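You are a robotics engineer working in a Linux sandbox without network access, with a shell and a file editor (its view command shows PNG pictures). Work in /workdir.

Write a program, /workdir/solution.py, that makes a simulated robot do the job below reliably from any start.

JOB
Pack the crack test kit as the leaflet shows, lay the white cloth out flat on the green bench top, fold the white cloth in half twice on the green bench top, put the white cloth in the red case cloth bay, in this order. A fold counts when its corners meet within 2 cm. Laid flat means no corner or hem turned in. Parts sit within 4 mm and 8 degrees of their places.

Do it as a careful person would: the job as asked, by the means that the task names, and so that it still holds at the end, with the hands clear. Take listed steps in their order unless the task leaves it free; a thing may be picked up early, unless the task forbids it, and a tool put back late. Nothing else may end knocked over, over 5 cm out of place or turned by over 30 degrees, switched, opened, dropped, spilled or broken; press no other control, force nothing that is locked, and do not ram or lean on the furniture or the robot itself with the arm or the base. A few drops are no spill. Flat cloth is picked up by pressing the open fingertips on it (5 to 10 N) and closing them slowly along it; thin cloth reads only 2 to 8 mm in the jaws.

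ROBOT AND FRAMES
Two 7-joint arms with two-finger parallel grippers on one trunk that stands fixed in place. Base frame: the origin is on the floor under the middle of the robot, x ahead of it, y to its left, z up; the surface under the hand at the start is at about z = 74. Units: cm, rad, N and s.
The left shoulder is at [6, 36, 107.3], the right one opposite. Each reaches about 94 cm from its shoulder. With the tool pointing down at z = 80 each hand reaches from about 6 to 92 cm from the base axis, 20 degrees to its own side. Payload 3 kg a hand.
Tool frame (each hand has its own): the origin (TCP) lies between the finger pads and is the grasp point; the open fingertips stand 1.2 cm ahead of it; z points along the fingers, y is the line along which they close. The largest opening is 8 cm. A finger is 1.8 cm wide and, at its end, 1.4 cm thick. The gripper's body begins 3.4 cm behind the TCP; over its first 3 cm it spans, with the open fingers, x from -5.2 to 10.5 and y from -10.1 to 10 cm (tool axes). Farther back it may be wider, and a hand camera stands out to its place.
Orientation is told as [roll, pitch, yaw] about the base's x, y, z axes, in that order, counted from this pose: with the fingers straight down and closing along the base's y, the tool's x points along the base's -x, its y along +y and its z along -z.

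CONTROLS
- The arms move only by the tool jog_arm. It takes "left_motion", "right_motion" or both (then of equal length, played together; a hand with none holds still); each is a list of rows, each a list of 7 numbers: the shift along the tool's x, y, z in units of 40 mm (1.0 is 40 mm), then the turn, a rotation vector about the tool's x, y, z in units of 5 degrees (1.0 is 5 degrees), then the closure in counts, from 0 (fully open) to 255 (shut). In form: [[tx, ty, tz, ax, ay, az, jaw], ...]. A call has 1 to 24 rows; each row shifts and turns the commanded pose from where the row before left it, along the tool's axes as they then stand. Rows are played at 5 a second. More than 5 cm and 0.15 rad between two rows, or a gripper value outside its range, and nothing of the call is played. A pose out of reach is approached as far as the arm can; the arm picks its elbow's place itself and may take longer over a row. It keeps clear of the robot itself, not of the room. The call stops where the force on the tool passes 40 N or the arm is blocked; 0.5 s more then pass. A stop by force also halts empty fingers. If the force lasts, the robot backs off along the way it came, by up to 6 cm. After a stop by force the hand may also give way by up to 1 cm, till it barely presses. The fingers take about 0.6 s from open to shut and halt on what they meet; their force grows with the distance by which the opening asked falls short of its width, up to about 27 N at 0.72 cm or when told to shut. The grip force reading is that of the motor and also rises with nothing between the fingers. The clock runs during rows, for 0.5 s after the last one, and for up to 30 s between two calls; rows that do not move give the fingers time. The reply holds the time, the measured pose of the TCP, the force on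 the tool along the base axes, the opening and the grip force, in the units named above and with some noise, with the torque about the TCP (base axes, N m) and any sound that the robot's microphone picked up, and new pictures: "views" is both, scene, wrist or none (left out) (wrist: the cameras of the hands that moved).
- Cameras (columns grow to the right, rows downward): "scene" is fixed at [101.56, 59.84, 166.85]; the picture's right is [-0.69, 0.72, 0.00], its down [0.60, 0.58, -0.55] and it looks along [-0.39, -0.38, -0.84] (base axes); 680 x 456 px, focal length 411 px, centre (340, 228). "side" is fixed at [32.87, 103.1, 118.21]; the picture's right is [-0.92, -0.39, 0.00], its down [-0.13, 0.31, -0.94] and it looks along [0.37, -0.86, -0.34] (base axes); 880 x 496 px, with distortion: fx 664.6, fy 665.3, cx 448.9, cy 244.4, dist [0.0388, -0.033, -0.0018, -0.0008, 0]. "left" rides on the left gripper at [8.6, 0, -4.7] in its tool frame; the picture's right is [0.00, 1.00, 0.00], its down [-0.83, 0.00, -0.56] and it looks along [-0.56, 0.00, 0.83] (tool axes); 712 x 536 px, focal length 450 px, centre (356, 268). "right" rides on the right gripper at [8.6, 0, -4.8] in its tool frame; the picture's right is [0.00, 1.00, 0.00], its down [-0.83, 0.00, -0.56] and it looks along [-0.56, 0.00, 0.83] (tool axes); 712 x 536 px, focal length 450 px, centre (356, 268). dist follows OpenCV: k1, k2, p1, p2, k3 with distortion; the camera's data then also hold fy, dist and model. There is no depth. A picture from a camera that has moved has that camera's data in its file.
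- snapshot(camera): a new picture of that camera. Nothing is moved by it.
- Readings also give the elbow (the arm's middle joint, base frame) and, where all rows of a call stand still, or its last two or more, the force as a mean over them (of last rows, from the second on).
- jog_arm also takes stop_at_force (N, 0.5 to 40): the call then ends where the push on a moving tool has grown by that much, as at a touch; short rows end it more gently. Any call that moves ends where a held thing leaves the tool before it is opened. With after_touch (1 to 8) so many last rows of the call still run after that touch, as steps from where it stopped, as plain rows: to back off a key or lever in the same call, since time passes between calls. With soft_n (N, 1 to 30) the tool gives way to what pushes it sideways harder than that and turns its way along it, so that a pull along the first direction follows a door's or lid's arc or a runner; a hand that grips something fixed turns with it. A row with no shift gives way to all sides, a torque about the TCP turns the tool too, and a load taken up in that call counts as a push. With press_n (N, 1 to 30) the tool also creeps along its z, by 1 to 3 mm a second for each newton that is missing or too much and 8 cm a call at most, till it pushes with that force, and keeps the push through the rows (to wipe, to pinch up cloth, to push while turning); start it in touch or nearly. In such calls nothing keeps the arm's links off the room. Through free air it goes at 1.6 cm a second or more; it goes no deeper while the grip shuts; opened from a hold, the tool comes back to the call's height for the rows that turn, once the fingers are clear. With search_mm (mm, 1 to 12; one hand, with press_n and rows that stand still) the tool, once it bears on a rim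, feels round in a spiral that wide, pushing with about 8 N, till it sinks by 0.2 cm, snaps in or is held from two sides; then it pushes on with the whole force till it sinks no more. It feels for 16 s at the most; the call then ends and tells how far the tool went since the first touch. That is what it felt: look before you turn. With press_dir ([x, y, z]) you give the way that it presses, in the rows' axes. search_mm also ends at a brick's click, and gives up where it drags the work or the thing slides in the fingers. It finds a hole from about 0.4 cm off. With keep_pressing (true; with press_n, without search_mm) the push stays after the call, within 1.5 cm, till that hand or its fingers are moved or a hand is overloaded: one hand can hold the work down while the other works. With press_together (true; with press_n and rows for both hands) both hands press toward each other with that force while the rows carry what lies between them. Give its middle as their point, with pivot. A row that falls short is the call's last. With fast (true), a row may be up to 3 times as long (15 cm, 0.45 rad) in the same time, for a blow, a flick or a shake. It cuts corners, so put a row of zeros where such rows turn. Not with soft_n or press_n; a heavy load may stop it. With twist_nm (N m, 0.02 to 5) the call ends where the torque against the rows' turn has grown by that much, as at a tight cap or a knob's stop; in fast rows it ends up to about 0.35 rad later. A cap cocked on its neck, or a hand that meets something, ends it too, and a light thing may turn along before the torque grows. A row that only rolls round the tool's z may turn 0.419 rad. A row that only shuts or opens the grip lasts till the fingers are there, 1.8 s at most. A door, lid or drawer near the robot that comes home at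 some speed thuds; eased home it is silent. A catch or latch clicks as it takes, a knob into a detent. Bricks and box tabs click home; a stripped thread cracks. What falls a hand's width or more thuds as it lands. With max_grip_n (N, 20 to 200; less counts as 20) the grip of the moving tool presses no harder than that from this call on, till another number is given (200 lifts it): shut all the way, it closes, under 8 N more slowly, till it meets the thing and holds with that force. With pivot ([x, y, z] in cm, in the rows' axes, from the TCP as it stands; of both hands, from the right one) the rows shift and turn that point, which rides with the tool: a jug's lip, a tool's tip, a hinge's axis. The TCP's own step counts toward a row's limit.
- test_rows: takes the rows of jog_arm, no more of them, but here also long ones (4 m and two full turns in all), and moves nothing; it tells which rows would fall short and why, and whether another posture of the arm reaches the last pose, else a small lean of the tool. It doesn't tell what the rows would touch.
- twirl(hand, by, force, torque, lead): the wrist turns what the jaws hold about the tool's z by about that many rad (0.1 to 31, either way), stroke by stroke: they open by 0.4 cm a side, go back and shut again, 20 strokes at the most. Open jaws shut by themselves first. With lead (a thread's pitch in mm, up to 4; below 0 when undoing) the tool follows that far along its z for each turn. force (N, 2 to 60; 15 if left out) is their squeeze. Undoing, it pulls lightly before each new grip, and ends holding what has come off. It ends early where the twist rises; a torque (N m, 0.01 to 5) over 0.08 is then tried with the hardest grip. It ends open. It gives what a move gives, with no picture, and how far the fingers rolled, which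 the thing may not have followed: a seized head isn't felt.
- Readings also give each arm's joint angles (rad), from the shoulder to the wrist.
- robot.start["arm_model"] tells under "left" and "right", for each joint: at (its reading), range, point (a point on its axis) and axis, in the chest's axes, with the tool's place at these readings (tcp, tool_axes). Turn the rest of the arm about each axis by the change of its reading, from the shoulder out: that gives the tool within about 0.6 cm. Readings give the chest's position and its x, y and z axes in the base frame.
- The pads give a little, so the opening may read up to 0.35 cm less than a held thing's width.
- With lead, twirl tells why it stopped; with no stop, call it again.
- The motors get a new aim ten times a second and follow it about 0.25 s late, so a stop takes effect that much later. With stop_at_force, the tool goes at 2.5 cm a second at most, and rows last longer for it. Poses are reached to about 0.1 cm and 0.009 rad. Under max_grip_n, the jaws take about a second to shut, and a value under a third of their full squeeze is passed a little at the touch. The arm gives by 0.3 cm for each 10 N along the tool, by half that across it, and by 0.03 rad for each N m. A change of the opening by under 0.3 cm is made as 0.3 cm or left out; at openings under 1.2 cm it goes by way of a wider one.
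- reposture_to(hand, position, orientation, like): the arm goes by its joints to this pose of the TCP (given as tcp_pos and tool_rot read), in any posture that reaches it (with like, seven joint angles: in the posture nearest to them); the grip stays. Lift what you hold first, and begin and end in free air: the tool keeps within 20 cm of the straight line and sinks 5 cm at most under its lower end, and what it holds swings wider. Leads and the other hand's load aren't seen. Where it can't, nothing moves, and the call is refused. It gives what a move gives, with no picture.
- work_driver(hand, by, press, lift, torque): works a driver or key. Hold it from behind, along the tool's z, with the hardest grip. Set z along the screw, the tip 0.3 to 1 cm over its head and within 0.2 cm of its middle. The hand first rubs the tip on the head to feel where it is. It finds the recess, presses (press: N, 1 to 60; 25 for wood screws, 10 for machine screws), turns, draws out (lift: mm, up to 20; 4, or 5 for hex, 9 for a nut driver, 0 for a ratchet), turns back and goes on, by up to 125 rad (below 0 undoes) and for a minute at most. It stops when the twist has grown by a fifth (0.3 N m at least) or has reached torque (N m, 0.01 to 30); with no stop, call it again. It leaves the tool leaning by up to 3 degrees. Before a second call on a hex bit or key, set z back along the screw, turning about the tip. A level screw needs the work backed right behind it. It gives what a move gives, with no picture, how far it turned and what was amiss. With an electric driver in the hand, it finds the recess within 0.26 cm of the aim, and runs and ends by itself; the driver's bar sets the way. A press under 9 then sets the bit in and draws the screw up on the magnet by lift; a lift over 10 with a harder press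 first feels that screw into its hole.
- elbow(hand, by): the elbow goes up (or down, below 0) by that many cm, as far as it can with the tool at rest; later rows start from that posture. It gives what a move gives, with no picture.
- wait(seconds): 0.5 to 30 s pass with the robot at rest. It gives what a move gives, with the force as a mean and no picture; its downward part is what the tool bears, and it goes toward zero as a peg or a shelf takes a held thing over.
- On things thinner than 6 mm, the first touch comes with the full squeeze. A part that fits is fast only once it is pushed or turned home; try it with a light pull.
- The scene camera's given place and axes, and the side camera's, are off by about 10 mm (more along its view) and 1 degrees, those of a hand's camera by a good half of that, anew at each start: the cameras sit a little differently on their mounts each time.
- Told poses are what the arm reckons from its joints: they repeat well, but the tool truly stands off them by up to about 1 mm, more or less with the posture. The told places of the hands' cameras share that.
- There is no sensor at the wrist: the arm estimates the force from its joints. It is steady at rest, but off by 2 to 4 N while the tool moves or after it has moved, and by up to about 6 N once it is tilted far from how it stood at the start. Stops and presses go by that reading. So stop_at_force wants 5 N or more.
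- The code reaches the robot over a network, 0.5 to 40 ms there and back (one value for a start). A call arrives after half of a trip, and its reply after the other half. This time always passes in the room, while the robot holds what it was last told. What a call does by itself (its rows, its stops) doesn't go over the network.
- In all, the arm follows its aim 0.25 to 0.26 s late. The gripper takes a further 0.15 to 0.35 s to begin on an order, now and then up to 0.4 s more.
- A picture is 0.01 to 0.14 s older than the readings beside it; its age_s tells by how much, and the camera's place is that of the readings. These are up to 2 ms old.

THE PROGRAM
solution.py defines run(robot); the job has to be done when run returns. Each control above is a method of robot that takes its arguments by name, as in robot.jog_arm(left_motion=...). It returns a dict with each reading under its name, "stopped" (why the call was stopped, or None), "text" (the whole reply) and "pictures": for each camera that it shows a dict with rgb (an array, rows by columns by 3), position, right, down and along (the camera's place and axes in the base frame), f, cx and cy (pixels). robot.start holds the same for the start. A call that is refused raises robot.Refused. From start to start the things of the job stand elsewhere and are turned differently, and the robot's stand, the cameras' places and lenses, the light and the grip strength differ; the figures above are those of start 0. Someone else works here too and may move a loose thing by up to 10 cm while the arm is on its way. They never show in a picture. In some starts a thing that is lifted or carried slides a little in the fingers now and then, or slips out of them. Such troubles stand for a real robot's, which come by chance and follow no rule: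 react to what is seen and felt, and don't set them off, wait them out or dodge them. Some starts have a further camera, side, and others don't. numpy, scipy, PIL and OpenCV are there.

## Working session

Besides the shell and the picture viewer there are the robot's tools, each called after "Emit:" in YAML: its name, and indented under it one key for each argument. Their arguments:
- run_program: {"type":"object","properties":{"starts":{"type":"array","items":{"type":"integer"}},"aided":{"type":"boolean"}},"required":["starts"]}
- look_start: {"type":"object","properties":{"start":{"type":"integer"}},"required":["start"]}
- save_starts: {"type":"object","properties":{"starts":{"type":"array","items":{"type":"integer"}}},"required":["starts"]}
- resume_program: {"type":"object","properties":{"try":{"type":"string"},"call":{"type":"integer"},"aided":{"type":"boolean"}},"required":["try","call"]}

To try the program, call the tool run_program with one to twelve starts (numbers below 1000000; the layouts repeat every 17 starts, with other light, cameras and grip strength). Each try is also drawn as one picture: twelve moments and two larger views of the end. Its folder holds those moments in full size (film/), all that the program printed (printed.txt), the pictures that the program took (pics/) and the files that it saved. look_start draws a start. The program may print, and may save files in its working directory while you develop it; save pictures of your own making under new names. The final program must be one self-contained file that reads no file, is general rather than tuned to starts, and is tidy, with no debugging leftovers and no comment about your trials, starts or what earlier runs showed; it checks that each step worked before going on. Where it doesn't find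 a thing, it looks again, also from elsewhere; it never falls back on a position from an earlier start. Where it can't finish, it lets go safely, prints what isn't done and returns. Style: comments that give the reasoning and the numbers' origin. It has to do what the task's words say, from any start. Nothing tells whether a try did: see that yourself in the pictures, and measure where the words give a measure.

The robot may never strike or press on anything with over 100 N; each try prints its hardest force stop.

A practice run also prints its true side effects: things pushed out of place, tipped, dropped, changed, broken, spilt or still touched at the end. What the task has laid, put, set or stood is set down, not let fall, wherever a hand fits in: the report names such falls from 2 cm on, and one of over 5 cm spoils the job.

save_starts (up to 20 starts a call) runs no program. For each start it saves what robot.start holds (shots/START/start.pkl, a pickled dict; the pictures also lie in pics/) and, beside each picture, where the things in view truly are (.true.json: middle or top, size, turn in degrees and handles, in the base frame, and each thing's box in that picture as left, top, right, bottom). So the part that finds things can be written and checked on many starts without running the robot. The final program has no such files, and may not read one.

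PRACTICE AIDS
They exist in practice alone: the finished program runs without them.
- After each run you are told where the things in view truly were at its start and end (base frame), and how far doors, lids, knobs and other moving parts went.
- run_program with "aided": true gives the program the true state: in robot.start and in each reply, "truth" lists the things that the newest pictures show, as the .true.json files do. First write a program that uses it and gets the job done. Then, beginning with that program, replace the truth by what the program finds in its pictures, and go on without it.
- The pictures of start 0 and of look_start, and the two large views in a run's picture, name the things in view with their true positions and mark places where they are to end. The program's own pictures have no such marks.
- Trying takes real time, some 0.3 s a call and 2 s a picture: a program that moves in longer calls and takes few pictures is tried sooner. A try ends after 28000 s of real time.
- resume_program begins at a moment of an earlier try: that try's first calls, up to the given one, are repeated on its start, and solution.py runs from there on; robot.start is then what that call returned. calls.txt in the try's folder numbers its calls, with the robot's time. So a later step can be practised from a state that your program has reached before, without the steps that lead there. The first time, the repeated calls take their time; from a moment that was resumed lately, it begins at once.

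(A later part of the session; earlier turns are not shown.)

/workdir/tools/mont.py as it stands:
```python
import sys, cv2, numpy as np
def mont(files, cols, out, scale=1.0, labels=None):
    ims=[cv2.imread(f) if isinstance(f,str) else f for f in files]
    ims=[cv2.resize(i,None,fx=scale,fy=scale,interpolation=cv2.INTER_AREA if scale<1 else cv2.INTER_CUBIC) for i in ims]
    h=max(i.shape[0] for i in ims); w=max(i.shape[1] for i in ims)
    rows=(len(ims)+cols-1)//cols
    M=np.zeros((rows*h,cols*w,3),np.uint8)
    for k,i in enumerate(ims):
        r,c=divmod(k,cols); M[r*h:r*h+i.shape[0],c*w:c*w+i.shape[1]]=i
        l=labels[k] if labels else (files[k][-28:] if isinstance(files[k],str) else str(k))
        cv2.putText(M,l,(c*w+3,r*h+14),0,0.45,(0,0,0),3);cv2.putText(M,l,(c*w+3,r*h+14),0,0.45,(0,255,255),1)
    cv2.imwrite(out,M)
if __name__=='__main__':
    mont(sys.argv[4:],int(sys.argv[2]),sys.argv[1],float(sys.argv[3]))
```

```bash
cd /workdir; ls; ls dev runs; cat dev/m1_motion.py
```

```text
dev
pics
runs
shots
solution.py
start0
tools
view
dev:
base.py
cal2_left.npy
cal2_right.npy
e_fold1.py
e_lay.py
e_xfold.py
geom.py
logs.py
m1_motion.py
m2_room.py
offcal.py
t1.py
t_log.py
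t_pack.py
t_pack2.py
t_util.py
test_plan.py

runs:
002_start2
003_start2
004_start2
005_start2
006_start2
007_start2
008_start2
009_start2
010_start2
011_start0
011_start1
011_start3
011_start5
011_start6
011_start7
012_start17
012_start18
012_start20
012_start21
012_start22
012_start24
012_start25
012_start26
012_start27
012_start28
012_start30
012_start31
013_start2
014_start2
015_start2
016_start2
017_start2
018_start2
019_start2
020_start2
021_start2
022_start1
022_start18
022_start2
022_start20
022_start22
022_start24
022_start27
022_start3
022_start31
022_start5
022_start6
022_start7
import math
from dataclasses import dataclass, replace

import cv2
import numpy as np
from scipy import ndimage
from scipy.optimize import least_squares
from scipy.spatial.transform import Rotation

BENCH_Z = 74.0
HANDS = ("left", "right")
SHOULDER = {"left": np.array([6.0, 36.0, 107.3]), "right": np.array([6.0, -36.0, 107.3])}
TOOL_DOWN = np.diag([-1.0, 1.0, -1.0])
UP = np.array([0.0, 0.0, 1.0])
FINGERTIP = 1.2


class Unfinished(Exception):
    """A step cannot be completed."""


def unit(v):
    v = np.asarray(v, float)
    return v / np.maximum(np.linalg.norm(v, axis=-1, keepdims=True), 1e-9)


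def heading(angle):
    return np.array([math.cos(angle), math.sin(angle)])


def wrap(angle, period=2 * math.pi):
    return (angle + period / 2) % period - period / 2


def at(xy, z):
    return np.array([xy[0], xy[1], z], float)


def turn_z(angle):
    c, s = math.cos(angle), math.sin(angle)
    return np.array([[c, -s, 0.0], [s, c, 0.0], [0.0, 0.0, 1.0]])


@dataclass(frozen=True)
class Pose:
    """A tool pose: place of the TCP, heading, forward tilt of the fingers, sideways roll, opening."""
    p: np.ndarray
    yaw: float = 0.0
    tilt: float = 0.0
    roll: float = 0.0
    gap: float = 8.0

    @property
    def axes(self):
        angles = np.stack(np.broadcast_arrays(self.roll, -self.tilt, self.yaw), -1)
        return Rotation.from_euler("xyz", angles).as_matrix() @ TOOL_DOWN

    def but(self, **changes):
        return replace(self, **changes)

    def moved(self, by):
        return replace(self, p=self.p + by)

    def at_height(self, z):
        return replace(self, p=at(self.p, z))

    def toward(self, other, share):
        return Pose(*(a + (b - a) * share for a, b in zip(
            (self.p, self.yaw, self.tilt, self.roll, self.gap),
            (other.p, other.yaw, other.tilt, other.roll, other.gap))))


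class Arms:
    def __init__(self, robot):
        self.robot = robot
        self.reply = robot.start
        self.aim = {}
        for hand in HANDS:
            self.aim[hand] = Pose(np.zeros(3))
            gap = 0.0 if self.reply[hand + "_grip_force"] > 5 else min(8.0, self.width(hand) + 0.02)
            self.aim[hand] = self.measured(hand).but(gap=gap)

    def width(self, hand):
        return self.reply[hand + "_width"]

    def force(self, hand):
        return np.array(self.reply.get(hand + "_mean force", self.reply[hand + "_wrist_force"]), float)

    def measured(self, hand):
        roll, pitch, yaw = self.reply[hand + "_tool_rot"]
        aim = self.aim[hand]
        return Pose(np.array(self.reply[hand + "_tcp_pos"], float), aim.yaw + wrap(yaw - aim.yaw), -pitch, roll, aim.gap)

    def _steps(self, paths, step, turn):
        now = {hand: self.aim[hand] for hand in paths}
        steps = []
        for goals in zip(*paths.values()):
            goals = dict(zip(paths, goals))
            count = 1
            for hand, goal in goals.items():
                a = now[hand]
                angle = math.hypot(abs(goal.yaw - a.yaw) + abs(goal.roll - a.roll), goal.tilt - a.tilt)
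                count = max(count, math.ceil(np.linalg.norm(goal.p - a.p) / step - 1e-6), math.ceil(angle / turn))
            steps += [{hand: now[hand].toward(goals[hand], i / count) for hand in goals} for i in range(1, count + 1)]
            now = goals
        return steps

    def _rows(self, hand, steps):
        rows, before = [], self.aim[hand]
        for poses in steps:
            pose, axes = poses[hand], before.axes
            turn = Rotation.from_matrix(axes.T @ pose.axes).as_rotvec(degrees=True)
            closure = min(255.0, max(0.0, 255 * (1 - pose.gap / 8)))
            rows.append([float(v) for v in (*(axes.T @ (pose.p - before.p) / 4), *(turn / 5), closure)])
            before = pose
        return rows

    def _follow(self, hand, now):
        """Where the arm fell short or crept, later rows count from where it is. Errors under 0.25 cm
        and 0.013 rad are only the joints' friction, and the command itself is still the aim."""
        aim = self.aim[hand]
        if np.linalg.norm(aim.p - now.p) > 0.25:
            aim = aim.but(p=now.p)
        if Rotation.from_matrix(aim.axes.T @ now.axes).magnitude() > 0.013:
            aim = now.but(p=aim.p)
        self.aim[hand] = aim

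    def play(self, paths, step=4.0, turn=0.13, **options):
        """Moves the hands through their lists of poses, in step. Returns why it stopped, or None."""
        steps = self._steps(paths, step, turn)
        for first in range(0, len(steps), 24):
            chunk = steps[first:first + 24]
            lines = {hand: [self.aim[hand]] + [poses[hand] for poses in chunk] for hand in paths}
            self.reply = self.robot.jog_arm(**{hand + "_motion": self._rows(hand, chunk) for hand in paths}, **options)
            stopped = self.reply["stopped"]
            for hand, line in lines.items():
                self.aim[hand] = line[-1]
                now = self.measured(hand)
                if stopped:
                    fine = [a.toward(b, s) for a, b in zip(line, line[1:]) for s in np.linspace(0, 1, 11)]
                    self.aim[hand] = min(fine, key=lambda q: np.linalg.norm(q.p - now.p) + 5 * abs(q.yaw - now.yaw) + 5 * abs(q.tilt - now.tilt))
                self._follow(hand, now)
            if stopped:
                return stopped
        return None

    def move(self, hand, *poses, **options):
        return self.play({hand: list(poses)}, **options)

    def set_gap(self, hand, gap, **options):
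        self.aim[hand] = self.aim[hand].but(gap=gap)
        return self.move(hand, self.aim[hand], **options)
```

```bash
cd /workdir; cat dev/t_util.py; cat dev/e_xfold.py; cat dev/t_log.py; cat tools/last.sh
```

```text
def pr(A, tag, h='right'):
    l = A.reply; print(tag, l['t'], l[h+'_tcp_pos'], l[h+'_tool_rot'], l[h+'_wrist_force'], l[h+'_width'], l[h+'_grip_force'], (l['stopped'] or '')[:70])

def cloth(A, cam, tag=''):
    r = A.robot.snapshot(camera=cam)
    for t in r['truth']:
        if t['name'] == 'white cloth':
            print('  cloth', tag, cam, t['own_corners'], t['lies_open'], t['top_z']); A.C = np.array(t['own_corners']); return A.C
    print('  cloth not seen', cam)

def over(xy, dist=42, yaw=0.0, lean=0.0):
    q = Pose(np.zeros(3), yaw, lean - 0.59); R = q.axes
    return q.but(p=at(xy, 74) - dist * R @ np.array([-.56, 0, .83]) - R @ np.array([8.6, 0, -4.7]))

def pinch(A, h, xy, yaw, gap=3.0, tilt=0.0, n=6, press=7):
    g = Pose(at(xy, 77.0), yaw, tilt, gap=gap)
    A.move(h, g.at_height(max(84, min(A.aim[h].p[2], 90))), g.at_height(79)); A.move(h, g.at_height(74.6), step=0.4, stop_at_force=6); pr(A, 'touch', h)
    g = A.aim[h]
    A.move(h, g, g, *[g.but(gap=gap * (1 - i / n)) for i in range(1, n + 1)], g.but(gap=0), g.but(gap=0), press_n=press); pr(A, 'pinch', h)

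H = math.pi / 2
def both(A, l, r, **k):
    A.play({'left': l, 'right': r}, **k); pr(A, 'L', 'left'); pr(A, 'R')

def pinch2(A, l, r, press=7):
    both(A, [l.at_height(min(A.aim['left'].p[2], 92)), l.at_height(78)], [r.at_height(min(A.aim['right'].p[2], 92)), r.at_height(78)])
    A.play({'left': [l.at_height(75.7)], 'right': [r.at_height(75.7)]}, step=0.8)
    seq = lambda g: [g, g, g] + [g.but(gap=w) for w in np.arange(g.gap - .5, 1.2, -.5)] + [g.but(gap=0)] * 5
    both(A, seq(A.aim['left']), seq(A.aim['right']), press_n=press)

def lean(q, fwd):
    """pose q leaned forward (about base y) by fwd"""
    R = Rotation.from_rotvec([0, -fwd, 0]).as_matrix() @ q.axes @ TOOL_DOWN
    r, p, y = Rotation.from_matrix(R).as_euler('xyz')
    return q.but(yaw=q.yaw + wrap(y - q.yaw), tilt=-p, roll=r)

def grab(A, poses, press=7, dw=0.35):
    A.play({h: [g.at_height(min(A.aim[h].p[2], 90)), g.at_height(77.5)] for h, g in poses.items()})
    A.play({h: [g.at_height(75.5)] for h, g in poses.items()}, step=.7)
    def seq(g):
        ws = [g.gap] * 3 + list(np.linspace(g.gap - dw, 1.2, 9)) + [0] * 6
        return [g.but(gap=w, p=g.p + [0.004 * (i % 2), 0, 0]) for i, w in enumerate(ws)]
    A.play({h: seq(A.aim[h]) for h in poses}, press_n=press)
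    for h in poses: pr(A, 'grab', h)


def nip(A, h, g, press=7):
    """pinch at pose g (gap = opening), from above"""
    A.move(h, g.at_height(max(80, min(A.aim[h].p[2], 92))), g.at_height(77.5)); A.move(h, g.at_height(75.6), step=.7)
    g = A.aim[h]
    A.move(h, g, g, g, *[g.but(gap=w) for w in np.arange(g.gap - .5, 1.3, -.5)], *[g.but(gap=0)] * 3, press_n=press, press_dir=[float(v) for v in g.axes.T @ -UP]); pr(A, 'nip', h)

def yaw_for(close, near):
    """yaw whose closing axis is along the vector close, nearest to near"""
    return near + wrap(math.atan2(close[1], close[0]) - H - near, math.pi)

def survey(A, xy, tag, h='right', d=50):
    A.move(h, A.aim[h].at_height(max(A.aim[h].p[2], 90)), looking(h, xy, d, 0.0)); return cloth(A, h, tag)

def pair(mid, ang, w, z, yl, yr):
    """hands w apart on a line turned by ang from y; yl, yr = yaws relative to ang"""
    d = heading(ang + H) * w / 2
    return Pose(at(mid + d, z), ang + yl, gap=0), Pose(at(mid - d, z), ang + yr, gap=0)

def duo(A, way, **k):
    both(A, [p[0] for p in way], [p[1] for p in way], **k)

def nip2(A, G, press=7):
    A.play({h: [g.at_height(max(80, min(A.aim[h].p[2], 92))), g.at_height(77.5)] for h, g in G.items()})
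    A.play({h: [g.at_height(75.6)] for h, g in G.items()}, step=.7)
    seq = lambda g: [g, g, g] + [g.but(gap=w) for w in np.arange(g.gap - .5, 1.3, -.5)] + [g.but(gap=0)] * 3
    A.play({h: seq(A.aim[h]) for h in G}, press_n=press)
    A.play({h: [A.aim[h].at_height(77.2)] for h in G}, step=1)
    for h in G: pr(A, 'nip', h)
    return [h for h in G if A.width(h) < .08]

def grab2(A, f, press=7):
    todo = list(HANDS)
    for i in range(3):
        G = f(); todo = nip2(A, {h: G[h] for h in todo}, press)
        if not todo: return
        A.play({h: [A.aim[h].at_height(84).but(gap=3)] for h in todo}); cloth(A, todo[0], 'retry')
    raise Unfinished()

def run(robot):
    robot = Logged(robot)
    try: go(Arms(robot))
    finally: robot.save()

def xfold(A, xn, ym, lower, lead=3.2, side=(1.6, 1.6)):
    l, r = A.aim['left'], A.aim['right']; w = np.linalg.norm(l.p - r.p)
    P = lambda x, z: pair(np.array([xn + x, ym]), 0, w, z, -H, H)
    duo(A, [P(4, 100), P(-4, 113)], step=3); cloth(A, 'side', 'hang')
    duo(A, [P(-4, 105), P(11, 103), P(30, 85)], step=2); cloth(A, 'side', 'far')
    c = A.C[lower, :2]; x = c[:, 0].mean() - xn + lead
    duo(A, [P(24, 86), P(x + 9, 82), P(x + 3, 79)], step=1.5); cloth(A, 'left', 'near'); cloth(A, 'right')
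    c = A.C[lower, :2]; l, r = A.aim['left'], A.aim['right']; dy = c[:, 1].mean() + (side[1] - side[0]) / 2 - ym
    both(A, [l.but(p=np.array([c[0, 0] + lead, l.p[1] + dy, 77]))], [r.but(p=np.array([c[1, 0] + lead, r.p[1] + dy, 77]))], step=1); cloth(A, 'left', 'over'); cloth(A, 'right')
    both(A, [A.aim['left'].but(gap=5)] * 2, [A.aim['right'].but(gap=5)] * 2); cloth(A, 'left', 'open'); cloth(A, 'right')
    l, r = A.aim['left'], A.aim['right']
    both(A, [l.at_height(100), Pose(np.array([42., 22, 105]), -.8)], [r.at_height(100), r.at_height(101)])
    survey(A, (xn + 14, ym), 'fold', d=44)

def go(A):
    cloth(A, 'right'); xn = 35; cy = 30
    def f():
        a, b, C, D = A.C[:, :2]
        return dict(left=Pose(at(a + [2.2, -1.3], 77), -H, 0, gap=3), right=Pose(at(b + [2.2, 1.3], 77), H, 0, gap=3))
    A.play({h: [g.at_height(100)] for h, g in f().items()}); grab2(A, f, 9)
    xfold(A, xn, -15, [3, 2])


import pickle
class Logged:
    def __init__(s, robot):
        s._r = robot; s.start = robot.start; s.Refused = robot.Refused; s.log = []; s.add('start', {}, robot.start)
    def add(s, name, k, r):
        e = {a: b for a, b in r.items() if a != 'pictures'}
        e['pictures'] = {c: {a: b for a, b in p.items() if a != 'rgb'} for c, p in (r.get('pictures') or {}).items()}
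        s.log.append((name, k, e))
        if r.get('stopped'): print('  [%d] t=%s STOP %s' % (len(s.log) - 1, r.get('t'), r['stopped'][:160]))
    def __getattr__(s, name):
        def f(**k):
            r = getattr(s._r, name)(**k); s.add(name, k, r); return r
        return f
    def save(s): pickle.dump(s.log, open('log.pkl', 'wb'))
#!/bin/bash
# last.sh cols scale count : montage of the last pictures of the newest run
cd /workdir; r=$(ls -d runs/* | tail -1); echo $r; tail -1 $r/calls.txt; date
python tools/mont.py view/a.png $1 $2 $(ls $r/pics/*.png | tail -$3)
```

```bash
cd /workdir; cat dev/m2_room.py; cat dev/t_pack2.py
```

```text
# ---------------------------------------------------------------- reach and clearance

@dataclass(frozen=True)
class Column:
    """An obstacle that stands on the bench: a box with rounded corners, up to the height top."""
    middle: np.ndarray
    top: float
    half: tuple = (0.0, 0.0)
    radius: float = 0.0
    yaw: float = 0.0

    def distance(self, points):
        local = np.abs((points[..., :2] - self.middle) @ turn_z(self.yaw)[:2, :2]) - self.half
        beside = np.linalg.norm(np.maximum(local, 0), axis=-1) + np.minimum(local.max(-1), 0) - self.radius
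        above = points[..., 2] - self.top
        return np.hypot(np.maximum(beside, 0), np.maximum(above, 0)) + np.minimum(np.maximum(beside, above), 0)


def lattice(*axes):
    return np.stack(np.meshgrid(*axes, indexing="ij"), -1).reshape(-1, len(axes))


# The rigid part of the hand in the tool frame: body, connector, camera with its bracket.
HAND_POINTS = np.vstack([lattice([-1.7, 1.7], np.linspace(-10.3, 10.3, 11), [-3.4]),
                         lattice([-2.4, 2.4], np.linspace(-10.3, 10.3, 11), [-5.5, -9.5]),
                         lattice([-3.2, 3.2], np.linspace(-10.0, 10.0, 7), [-13.0]),
                         lattice([-5.2, -3.6], [-1.5, 0.0, 1.5], [-4.0, -6.3, -8.6]),
                         lattice([7.4, 9.2, 11.1], [-2.1, 0.0, 2.1], [-4.7, -6.7, -8.8]),
                         lattice([4.8], [-2.0, 2.0], [-7.0])])


def finger_points(gap):
    section = np.array([[0.0, 1.2], [1.4, 1.2], [1.4, -0.3], [2.0, -1.5], [2.6, -2.7]])
    return np.array([[x, side * (gap / 2 + y), z] for x in (-0.9, 0.9) for side in (-1, 1) for y, z in section])


def dot(a, b):
    return (a * b).sum(-1)


class Postures:
    """How an arm stands, elbow up, for each of a list of tool poses (link lengths from arm_model)."""

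    def __init__(self, hand, poses):
        p, yaw, tilt, roll = (np.array(v) for v in zip(*((q.p, q.yaw, q.tilt, q.roll) for q in poses)))
        self.p, self.axes, self.gap = p, Pose(p, yaw, tilt, roll).axes, max(q.gap for q in poses)
        fingers = self.axes[..., 2]
        flange = p - 20.7 * fingers
        wrist = flange + 8.8 * unit(SHOULDER[hand] - flange)
        for _ in range(3):
            span = np.linalg.norm(wrist - SHOULDER[hand], axis=-1)
            line = unit(wrist - SHOULDER[hand])
            left = unit(np.cross(UP, line))
            # Upper arm (32.7) and forearm (39.3) form a triangle; the forearm's axis is 0.21 rad steeper.
            drop = np.arccos(np.clip((39.3 ** 2 + span ** 2 - 32.7 ** 2) / (78.6 * span), -1, 1))[:, None] + 0.21
            forearm = np.cos(drop) * line - np.sin(drop) * np.cross(line, left)
            hinge = np.cross(forearm, fingers)
            # The wrist's hinge is square to forearm and fingers. It stays level when they are in line.
            level = np.abs(dot(fingers, left)) < 0.15
            across = unit(np.where(level[:, None], left - dot(left, fingers)[:, None] * fingers, hinge))
            wrist = flange - 8.8 * np.cross(fingers, across)
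        twist = yaw + wrap(np.arctan2(-dot(across, self.axes[..., 0]), dot(across, self.axes[..., 1])) - yaw)
        twist *= 1 if hand == "left" else -1
        bend = np.arctan2(dot(hinge, across), dot(forearm, fingers))
        # Margins in cm (a rad counts 10): elbow stretched or folded, the last joint's ends, wrist bent
        # too far either way, and a hinge that stands on end.
        self.spare = np.min([71.3 - span, span - 27.0, 10 * (1.9 - twist), 10 * (twist + 3.45), 10 * (2.25 - bend),
                             10 * (bend - np.where(level, -0.3, 0.3)), 10 * dot(across, left) - 2], axis=0)
        # Balls that cover the wrist, its housing (13 cm to the arm's left) and the forearm.
        back, side, self.radii = np.array([(0, 0, 5.6), (0, 4, 5.3), (0, 8.5, 5.0), (7, 8, 4.2), (14, 7, 4.0),
                                           (20, 3, 5.5), (27, 0, 6.0)]).T
        self.balls = wrist[:, None] - back[:, None] * forearm[:, None] + side[:, None] * across[:, None]

    def clearance(self, columns, load=None):
        """The least distance of the arm, and of a load's points (tool frame), from the obstacles.
        These are solid down to the bench, so a clear pose can also be reached straight from above."""
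        local = np.vstack([HAND_POINTS, finger_points(self.gap)] + ([] if load is None else [load]))
        points = np.concatenate([self.p[:, None] + local @ self.axes.transpose(0, 2, 1), self.balls], 1)
        radii = np.r_[np.zeros(len(local)), self.radii]
        over_bench = points[:, :len(HAND_POINTS), 2].min(1) - BENCH_Z
        return np.min([over_bench] + [(column.distance(points) - radii).min(1) for column in columns], axis=0)


def between(a, b):
    count = math.ceil(max(np.linalg.norm(b.p - a.p) / 2.0, abs(b.yaw - a.yaw) / 0.2, abs(b.tilt - a.tilt) / 0.2, 1))
    return [a.toward(b, i / count) for i in range(count + 1)]


def route(hand, start, goal, columns, load=None, margin=1.5):
    """Up, across and down: the lowest way that clears everything by the margin."""
    options = []
    for z in np.arange(min(start.p[2], goal.p[2]), max(start.p[2], goal.p[2], 120.0) + 1, 1.5):
        ends = [q.at_height(max(z, q.p[2])) for q in (start, goal)]
        options.append((Postures(hand, between(*ends)).clearance(columns, load).min(), ends))
        if options[-1][0] >= margin:
            break
    return max(options, key=lambda option: option[0])[1] + [goal]


CAMERA_PLACE = np.array([8.6, 0.0, -4.75])
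CAMERA_AXIS = np.array([-0.556, 0.0, 0.831])
CAMERA_SLANT = 0.59


def looking(hand, xy, distance, yaw):
    """The pose from which the hand's camera sees xy in its middle, as steeply as the arm allows."""
    poses = [Pose(np.zeros(3), yaw, slant - CAMERA_SLANT) for slant in sorted(np.arange(-0.4, 0.91, 0.05), key=abs)]
    poses = [q.but(p=at(xy, BENCH_Z) - q.axes @ (CAMERA_PLACE + distance * CAMERA_AXIS)) for q in poses]
    return poses[np.argmax(np.minimum(Postures(hand, poses).spare, 1.0))]


@dataclass(frozen=True)
class Kind:
    name: str
    height: float
    radius: float
    grip: float
    width: float
    place: tuple
    rim: float
    length: float = 0.0

KINDS = [Kind('blue cleaner can', 15, 2.6, 13.3, 4.9, (11.87, 10.4), 78), Kind('red dye can', 15, 2.6, 13.3, 4.9, (11.87, .9), 78),
         Kind('white developer can', 15, 2.6, 13.3, 4.9, (11.87, -8.6), 78), Kind('inspection torch', 11.2, 1.6, 9.7, 2.4, (4.07, -11.42), 76.4),
         Kind('stand magnifier', 4.6, 1.85, 3.7, 2.9, (-2.13, -11.42), 76.4), Kind('brass block brush', 4, 1.3, 3.6, 2.6, (-10.92, -11.42), 76.4, 8)]

def column(k, p, yaw):
    return Column(np.array(p[:2]), p[2] + k.height, (4, 1.3), 0, yaw) if k.length else Column(np.array(p[:2]), p[2] + k.height, radius=k.radius)

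def case_columns(c):
    return ([Column(c + [s * 16.35, 0], 78.8, (.15, 15.5)) for s in (-1, 1)] + [Column(c + [0, s * 15.35], 78.8, (16.5, .15)) for s in (-1, 1)]
            + [Column(c + [11.8, 0], 78, (4.6, 15.3)), Column(c + [-4.6, -11.4], 76.4, (11.7, 3.9))])

def leaflet_columns(m):
    return [Column(m + [k * 1.35, 0], 74 + (k + 1) * 5.3, (9.65 - k * 1.35, 21)) for k in range(5)]

def load_points(k, g, foot, yaw):
    if k.length: P = lattice([-4, 0, 4], [-1.3, 1.3], [0]) @ turn_z(yaw).T
    else: P = np.array([at(k.radius * heading(a), 0) for a in np.arange(8) * math.pi / 4])
    return (foot + P - g.p) @ g.axes

def plan(h, k, foot, yaw0, c, others, spot=None):
    az = math.atan2(*(foot - SHOULDER[h])[1::-1]); best = []
    home = at(c + k.place, 74.4) if spot is None else at(spot, 74)
    for tilt in sorted(np.arange(-3, 7) * .15, key=abs):
        if best and abs(tilt) * 2 > best[0][0]: break
        def side(p, yaws, gap, lift):
            Q = [Pose(p + UP * k.grip, y, tilt, gap=gap) for y in yaws]; P = Postures(h, Q); cl = P.clearance(others)
            ok = (P.spare > 0) & (Postures(h, [q.moved(UP * lift) for q in Q]).spare > 0) & (P.clearance(case_columns(c)) > .15) & (cl > .3)
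            return [(3 * max(0, 2 - d) ** 2 + .3 * abs(q.yaw - az), q) for q, d, o in zip(Q, cl, ok) if o]
        grid = np.arange(-4.1, 4.1, .2)
        a = side(foot, [yaw0 + n * math.pi for n in range(-2, 3)] if k.length else grid, k.width + 1.6, 12)
        b = side(home, [0, -math.pi] if k.length and spot is None else grid, k.width + .8, 12)
        best += [(ca + cb + .3 * abs(qa.yaw - qb.yaw) + 2 * abs(tilt) + (tilt < 0) * .3, qa, qb) for ca, qa in a for cb, qb in b]
        best.sort(key=lambda o: o[0]); best = best[:1]
    return best[0] if best else None

class Truth:
    def __init__(s, robot):
        s.r = robot; s.T = {t['name']: t for t in robot.start['truth']}
    def look(s, cam):
        r = s.r.snapshot(camera=cam); s.seen = {t['name']: t for t in r['truth']}; s.T.update(s.seen)
    def part(s, k):
        t = s.T[k.name]; return np.array(t['centre']) - UP * k.height / 2, wrap(math.radians(t['yaw'] + 90), math.pi)

def pack(robot, A, W):
    h = 'left'
    A.play({'left': [A.aim[h].at_height(112), looking(h, (50, 26), 48, 0)], 'right': [A.aim['right'].at_height(110), Pose(np.array([36., -52, 108]))]}); W.look(h)
    c = np.array(W.T['red case']['centre'][:2]); c = np.round((c - [.5, 0]) / 5) * 5 + [.5, 0]
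    for off, d, yaw in [((4, -2), 38, 1.2), ((4, -2), 38, -.2), ((4, -4), 38, -1.6), ((10, -6), 40, -3.0), ((15, -32), 48, -3.3), ((-8, -32), 48, -3.1), ((0, -32), 48, -1.5)]:
        A.move(h, looking(h, c + off, d, yaw), turn=.145); W.look(h)
    leaf = leaflet_columns(np.array(W.T['test kit leaflet']['centre'][:2]))
    for k in KINDS:
        for attempt in range(4):
            W.look(h); W.look('scene')
            foot, yaw0 = W.part(k)
            others = leaf + [column(o, *W.part(o)) for o in KINDS if o != k]
            if abs(foot[2] - 74) > .6: print('!! not upright', W.T[k.name]); return c, leaf
            pl = plan(h, k, foot, yaw0, c, others)
            if not pl: print('!! no plan', k.name); return c, leaf
            cost, g, q = pl; print(k.name, 't', A.reply['t'], 'cost %.2f' % cost, g.p.round(1), 'yaw %.2f %.2f tilt %.2f' % (g.yaw, q.yaw, g.tilt))
            cols = others + case_columns(c); hov = g.moved(UP * 6).but(gap=8)
            A.move(h, *route(h, A.aim[h], hov, cols + [column(k, foot, yaw0)], margin=3)); W.look(h)
            if np.linalg.norm(W.part(k)[0] - foot) > .3: print('!! moved', foot, W.part(k)[0]); continue
            if A.move(h, g.moved(UP * 4), g, step=1.5, stop_at_force=8): A.move(h, hov); continue
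            W.look(h)
            if np.linalg.norm(W.part(k)[0] - foot) > .3: print('!! moved late', foot, W.part(k)[0]); A.move(h, hov); continue
            A.set_gap(h, 0); m = A.measured(h); local = m.axes.T @ (foot - m.p); local[1] = (m.axes.T @ (-UP * k.grip))[1]
            load = load_points(k, g, foot, yaw0); g = g.but(gap=0); q = q.but(gap=0); qh = q.at_height(k.rim + .4 + k.grip)
            if A.move(h, g.moved(UP * 2), step=1): W.look(h); A.set_gap(h, 8); A.move(h, hov); continue
            W.look(h); print('   lifted', W.part(k)[0].round(2), A.width(h))
            way = route(h, A.aim[h], qh.moved(UP * 1.2), cols, load); print('   carry foot z %.1f' % (way[0].p[2] - k.grip))
            if A.move(h, *way, step=3) or A.width(h) < 1:
                W.look(h); A.set_gap(h, 8); A.move(h, A.aim[h].at_height(105)); W.look(h); print('!! lost', W.T[k.name]); continue
            A.move(h, qh, step=1)
            for i in range(4):
                m = A.measured(h); e = c + k.place - (m.p + m.axes @ local)[:2]
                if np.linalg.norm(e) < 0.06: break
                A.move(h, A.aim[h].moved(at(e * .7, 0)))
            W.look(h); m = A.measured(h); print('   hover', i, (W.part(k)[0] - (m.p + m.axes @ local)).round(2), A.width(h))
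            A.move(h, A.aim[h].at_height(74.1 + k.grip), step=0.25, stop_at_force=6); left = A.measured(h).p[2] - 74.4 - k.grip; print('   left %.2f' % left)
            if left > .5:
                W.look(h); A.move(h, A.aim[h], A.aim[h], press_n=10, search_mm=4, press_dir=[float(v) for v in A.aim[h].axes.T @ -UP]); print('   search', A.measured(h).p[2] - 74.4 - k.grip, A.reply['text'][-200:])
            A.set_gap(h, k.width + .8); A.move(h, A.aim[h].moved(UP * 6), step=2); W.look(h); print('   put', (W.part(k)[0] - at(c + k.place, 74.4)).round(2))
            A.move(h, *route(h, A.aim[h], looking(h, c + [3, -26], 42, -1.3), cols + [column(k, *W.part(k))], margin=3))
            break
    return c, leaf
```

```bash
cd /workdir; sed -e 's/at(a + \[2.2, -1.3\], 77), -H, 0, gap=3)/at(a + [3.1, -1.3], 77), -H, 0, gap=4.2)/; s/at(b + \[2.2, 1.3\], 77), H, 0, gap=3)/at(b + [3.1, 1.3], 77), H, 0, gap=4.2)/; s/lead=3.2/lead=4.0/' dev/e_xfold.py > dev/t1.py; grep -n "gap=4.2" dev/t1.py; sed -i 's/at_height(84).but(gap=3)/at_height(84).but(gap=G[h].gap)/' dev/t_util.py; cat dev/m1_motion.py dev/m2_room.py dev/t_log.py dev/t_util.py dev/t1.py > solution.py
```

```text
25:        return dict(left=Pose(at(a + [3.1, -1.3], 77), -H, 0, gap=4.2), right=Pose(at(b + [3.1, 1.3], 77), H, 0, gap=4.2))
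```

Emit:
resume_program:
  try: "014_start2"
  call: 110
  aided: true

```text
start 2: the program ran to its end; ended at 238 s after 23 calls; force stops 0; side effects: none; picture: runs/023_start2/film.png
truly, at the start (base frame, cm): blue cleaner can middle [62.7, -0.9, 81.5], turned 39.0 degrees; red dye can middle [53.6, 5.8, 81.5], turned -50.0 degrees; white developer can middle [44.2, 0.7, 81.5], turned -156.0 degrees; inspection torch middle [71.4, 9.2, 79.6], turned 99.0 degrees; stand magnifier middle [55.2, -7.4, 76.3], turned -77.0 degrees; brass block brush middle [42.8, -10.8, 76.0], turned -20.0 degrees; white cloth middle [60.1, -25.0, 74.6], its own corners [[48.9, -22.8, 74.2], [40.4, -38.3, 74.1], [73.2, -30.1, 74.1], [80.2, -10.2, 74.1]], 54% lying open; green bench top top [65.5, 0.0, 74.0], turned -90.0 degrees; red case cloth bay top [50.9, 33.8, 74.4], turned -90.0 degrees; red case middle [55.5, 30.0, 76.4], turned -90.0 degrees; test kit leaflet middle [86.1, 32.7, 87.3], turned -89.0 degrees
truly, at the end (base frame, cm): blue cleaner can middle [67.4, 40.4, 81.9], turned 62.0 degrees; red dye can middle [67.4, 30.9, 81.9], turned -28.0 degrees; white developer can middle [67.4, 21.4, 81.9], turned -134.0 degrees; inspection torch middle [59.6, 18.5, 80.0], turned 122.0 degrees; stand magnifier middle [53.3, 18.7, 76.7], turned -54.0 degrees; brass block brush middle [44.7, 18.7, 76.4], turned -90.0 degrees; white cloth middle [45.7, -15.5, 74.5], its own corners [[40.9, 3.4, 74.3], [40.7, -33.8, 74.3], [36.6, -33.9, 74.1], [36.8, 3.0, 75.5]], 51% lying open; green bench top top [65.5, 0.0, 74.0], turned -90.0 degrees; red case cloth bay top [50.9, 33.9, 74.4], turned -90.0 degrees; red case middle [55.5, 30.0, 76.4],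 turned -90.0 degrees
  cloth  right [[38.9, 3.2, 74.1], [39.4, -33.7, 74.1], [75.8, -32.8, 75.1], [75.6, 3.6, 74.1]] 0.98 75.1
nip 214.9 [41.91, 1.86, 76.86] [0.0, -0.002, -1.567] [-1.1, -0.2, 0.3] 0.27 14.5 
nip 214.9 [42.51, -32.4, 76.65] [0.004, 0.002, 1.565] [-1.4, -1.1, 0.1] 0.27 19.8 
L 218.4 [31.04, 2.17, 112.96] [0.002, -0.002, -1.567] [0.7, -0.7, 1.5] 0.27 14.7 
R 218.4 [31.17, -32.01, 113.06] [0.005, 0.002, 1.565] [-0.4, 0.0, -0.3] 0.27 19.9 
  cloth hang side [[30.6, 3.5, 110.2], [30.5, -33.2, 110.3], [29.6, -33.9, 79.0], [29.2, 3.1, 78.9]] 0.1 113.2
L 224.6 [65.21, 2.07, 85.02] [0.0, -0.003, -1.569] [-0.5, -1.2, 1.4] 0.27 14.6 
R 224.6 [65.16, -32.21, 84.89] [0.004, 0.002, 1.564] [-1.4, 0.4, 1.5] 0.27 19.5 
  cloth far side [[64.6, 3.5, 82.4], [64.5, -33.4, 82.2], [36.7, -33.9, 74.1], [36.7, 3.1, 75.5]] 0.81 85.2
L 228.7 [43.89, 2.06, 78.95] [0.0, -0.004, -1.567] [0.3, -0.5, 0.4] 0.27 14.1 
R 228.7 [43.77, -32.2, 78.97] [0.004, 0.002, 1.565] [-0.6, -2.3, 0.2] 0.27 20.1 
  cloth near left [[43.8, 3.5, 76.2], [43.2, -33.4, 76.2], [36.7, -33.9, 74.1], [36.7, 3.1, 75.5]] 0.54 79.1
  cloth  right [[43.8, 3.5, 76.2], [43.2, -33.4, 76.2], [36.7, -33.9, 74.1], [36.7, 3.1, 75.5]] 0.54 79.1
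L 230.1 [40.9, 1.73, 76.96] [0.002, -0.004, -1.567] [-0.2, 0.8, 0.1] 0.27 14.9 
R 230.1 [40.83, -32.6, 77.03] [0.003, 0.002, 1.564] [-0.4, -0.7, -0.2] 0.27 20.3 
  cloth over left [[40.9, 3.1, 74.3], [40.7, -33.9, 74.3], [36.6, -33.9, 74.1], [36.8, 3.0, 75.6]] 0.51 77.2
  cloth  right [[40.9, 3.1, 74.3], [40.7, -33.9, 74.3], [36.6, -33.9, 74.1], [36.8, 3.0, 75.5]] 0.51 77.2
L 231.9 [40.85, 1.7, 76.98] [0.002, -0.004, -1.567] [0.0, 0.8, 0.2] 5.02 0.0 
R 231.9 [40.84, -32.58, 77.03] [0.003, 0.002, 1.566] [-0.4, -1.1, 0.7] 5.02 0.1 
  cloth open left [[40.9, 3.4, 74.3], [40.7, -33.8, 74.3], [36.6, -33.9, 74.1], [36.8, 3.0, 75.5]] 0.51 77.0
  cloth  right [[40.9, 3.4, 74.3], [40.7, -33.8, 74.3], [36.6, -33.9, 74.1], [36.8, 3.0, 75.5]] 0.51 77.0
L 235.1 [42.17, 22.07, 104.85] [0.0, -0.002, -0.803] [-0.7, -0.9, 1.1] 8.0 0.1 
R 235.1 [40.92, -32.46, 100.98] [0.003, 0.002, 1.566] [-0.4, 0.1, 1.1] 5.02 0.2 
  cloth fold right [[40.9, 3.4, 74.3], [40.7, -33.8, 74.3], [36.6, -33.9, 74.1], [36.8, 3.0, 75.5]] 0.51 77.0
```

```bash
cd /workdir; bash tools/last.sh 3 0.75 9
```

```text
runs/023_start2
133 238.5 s snapshot
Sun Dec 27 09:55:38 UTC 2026
```

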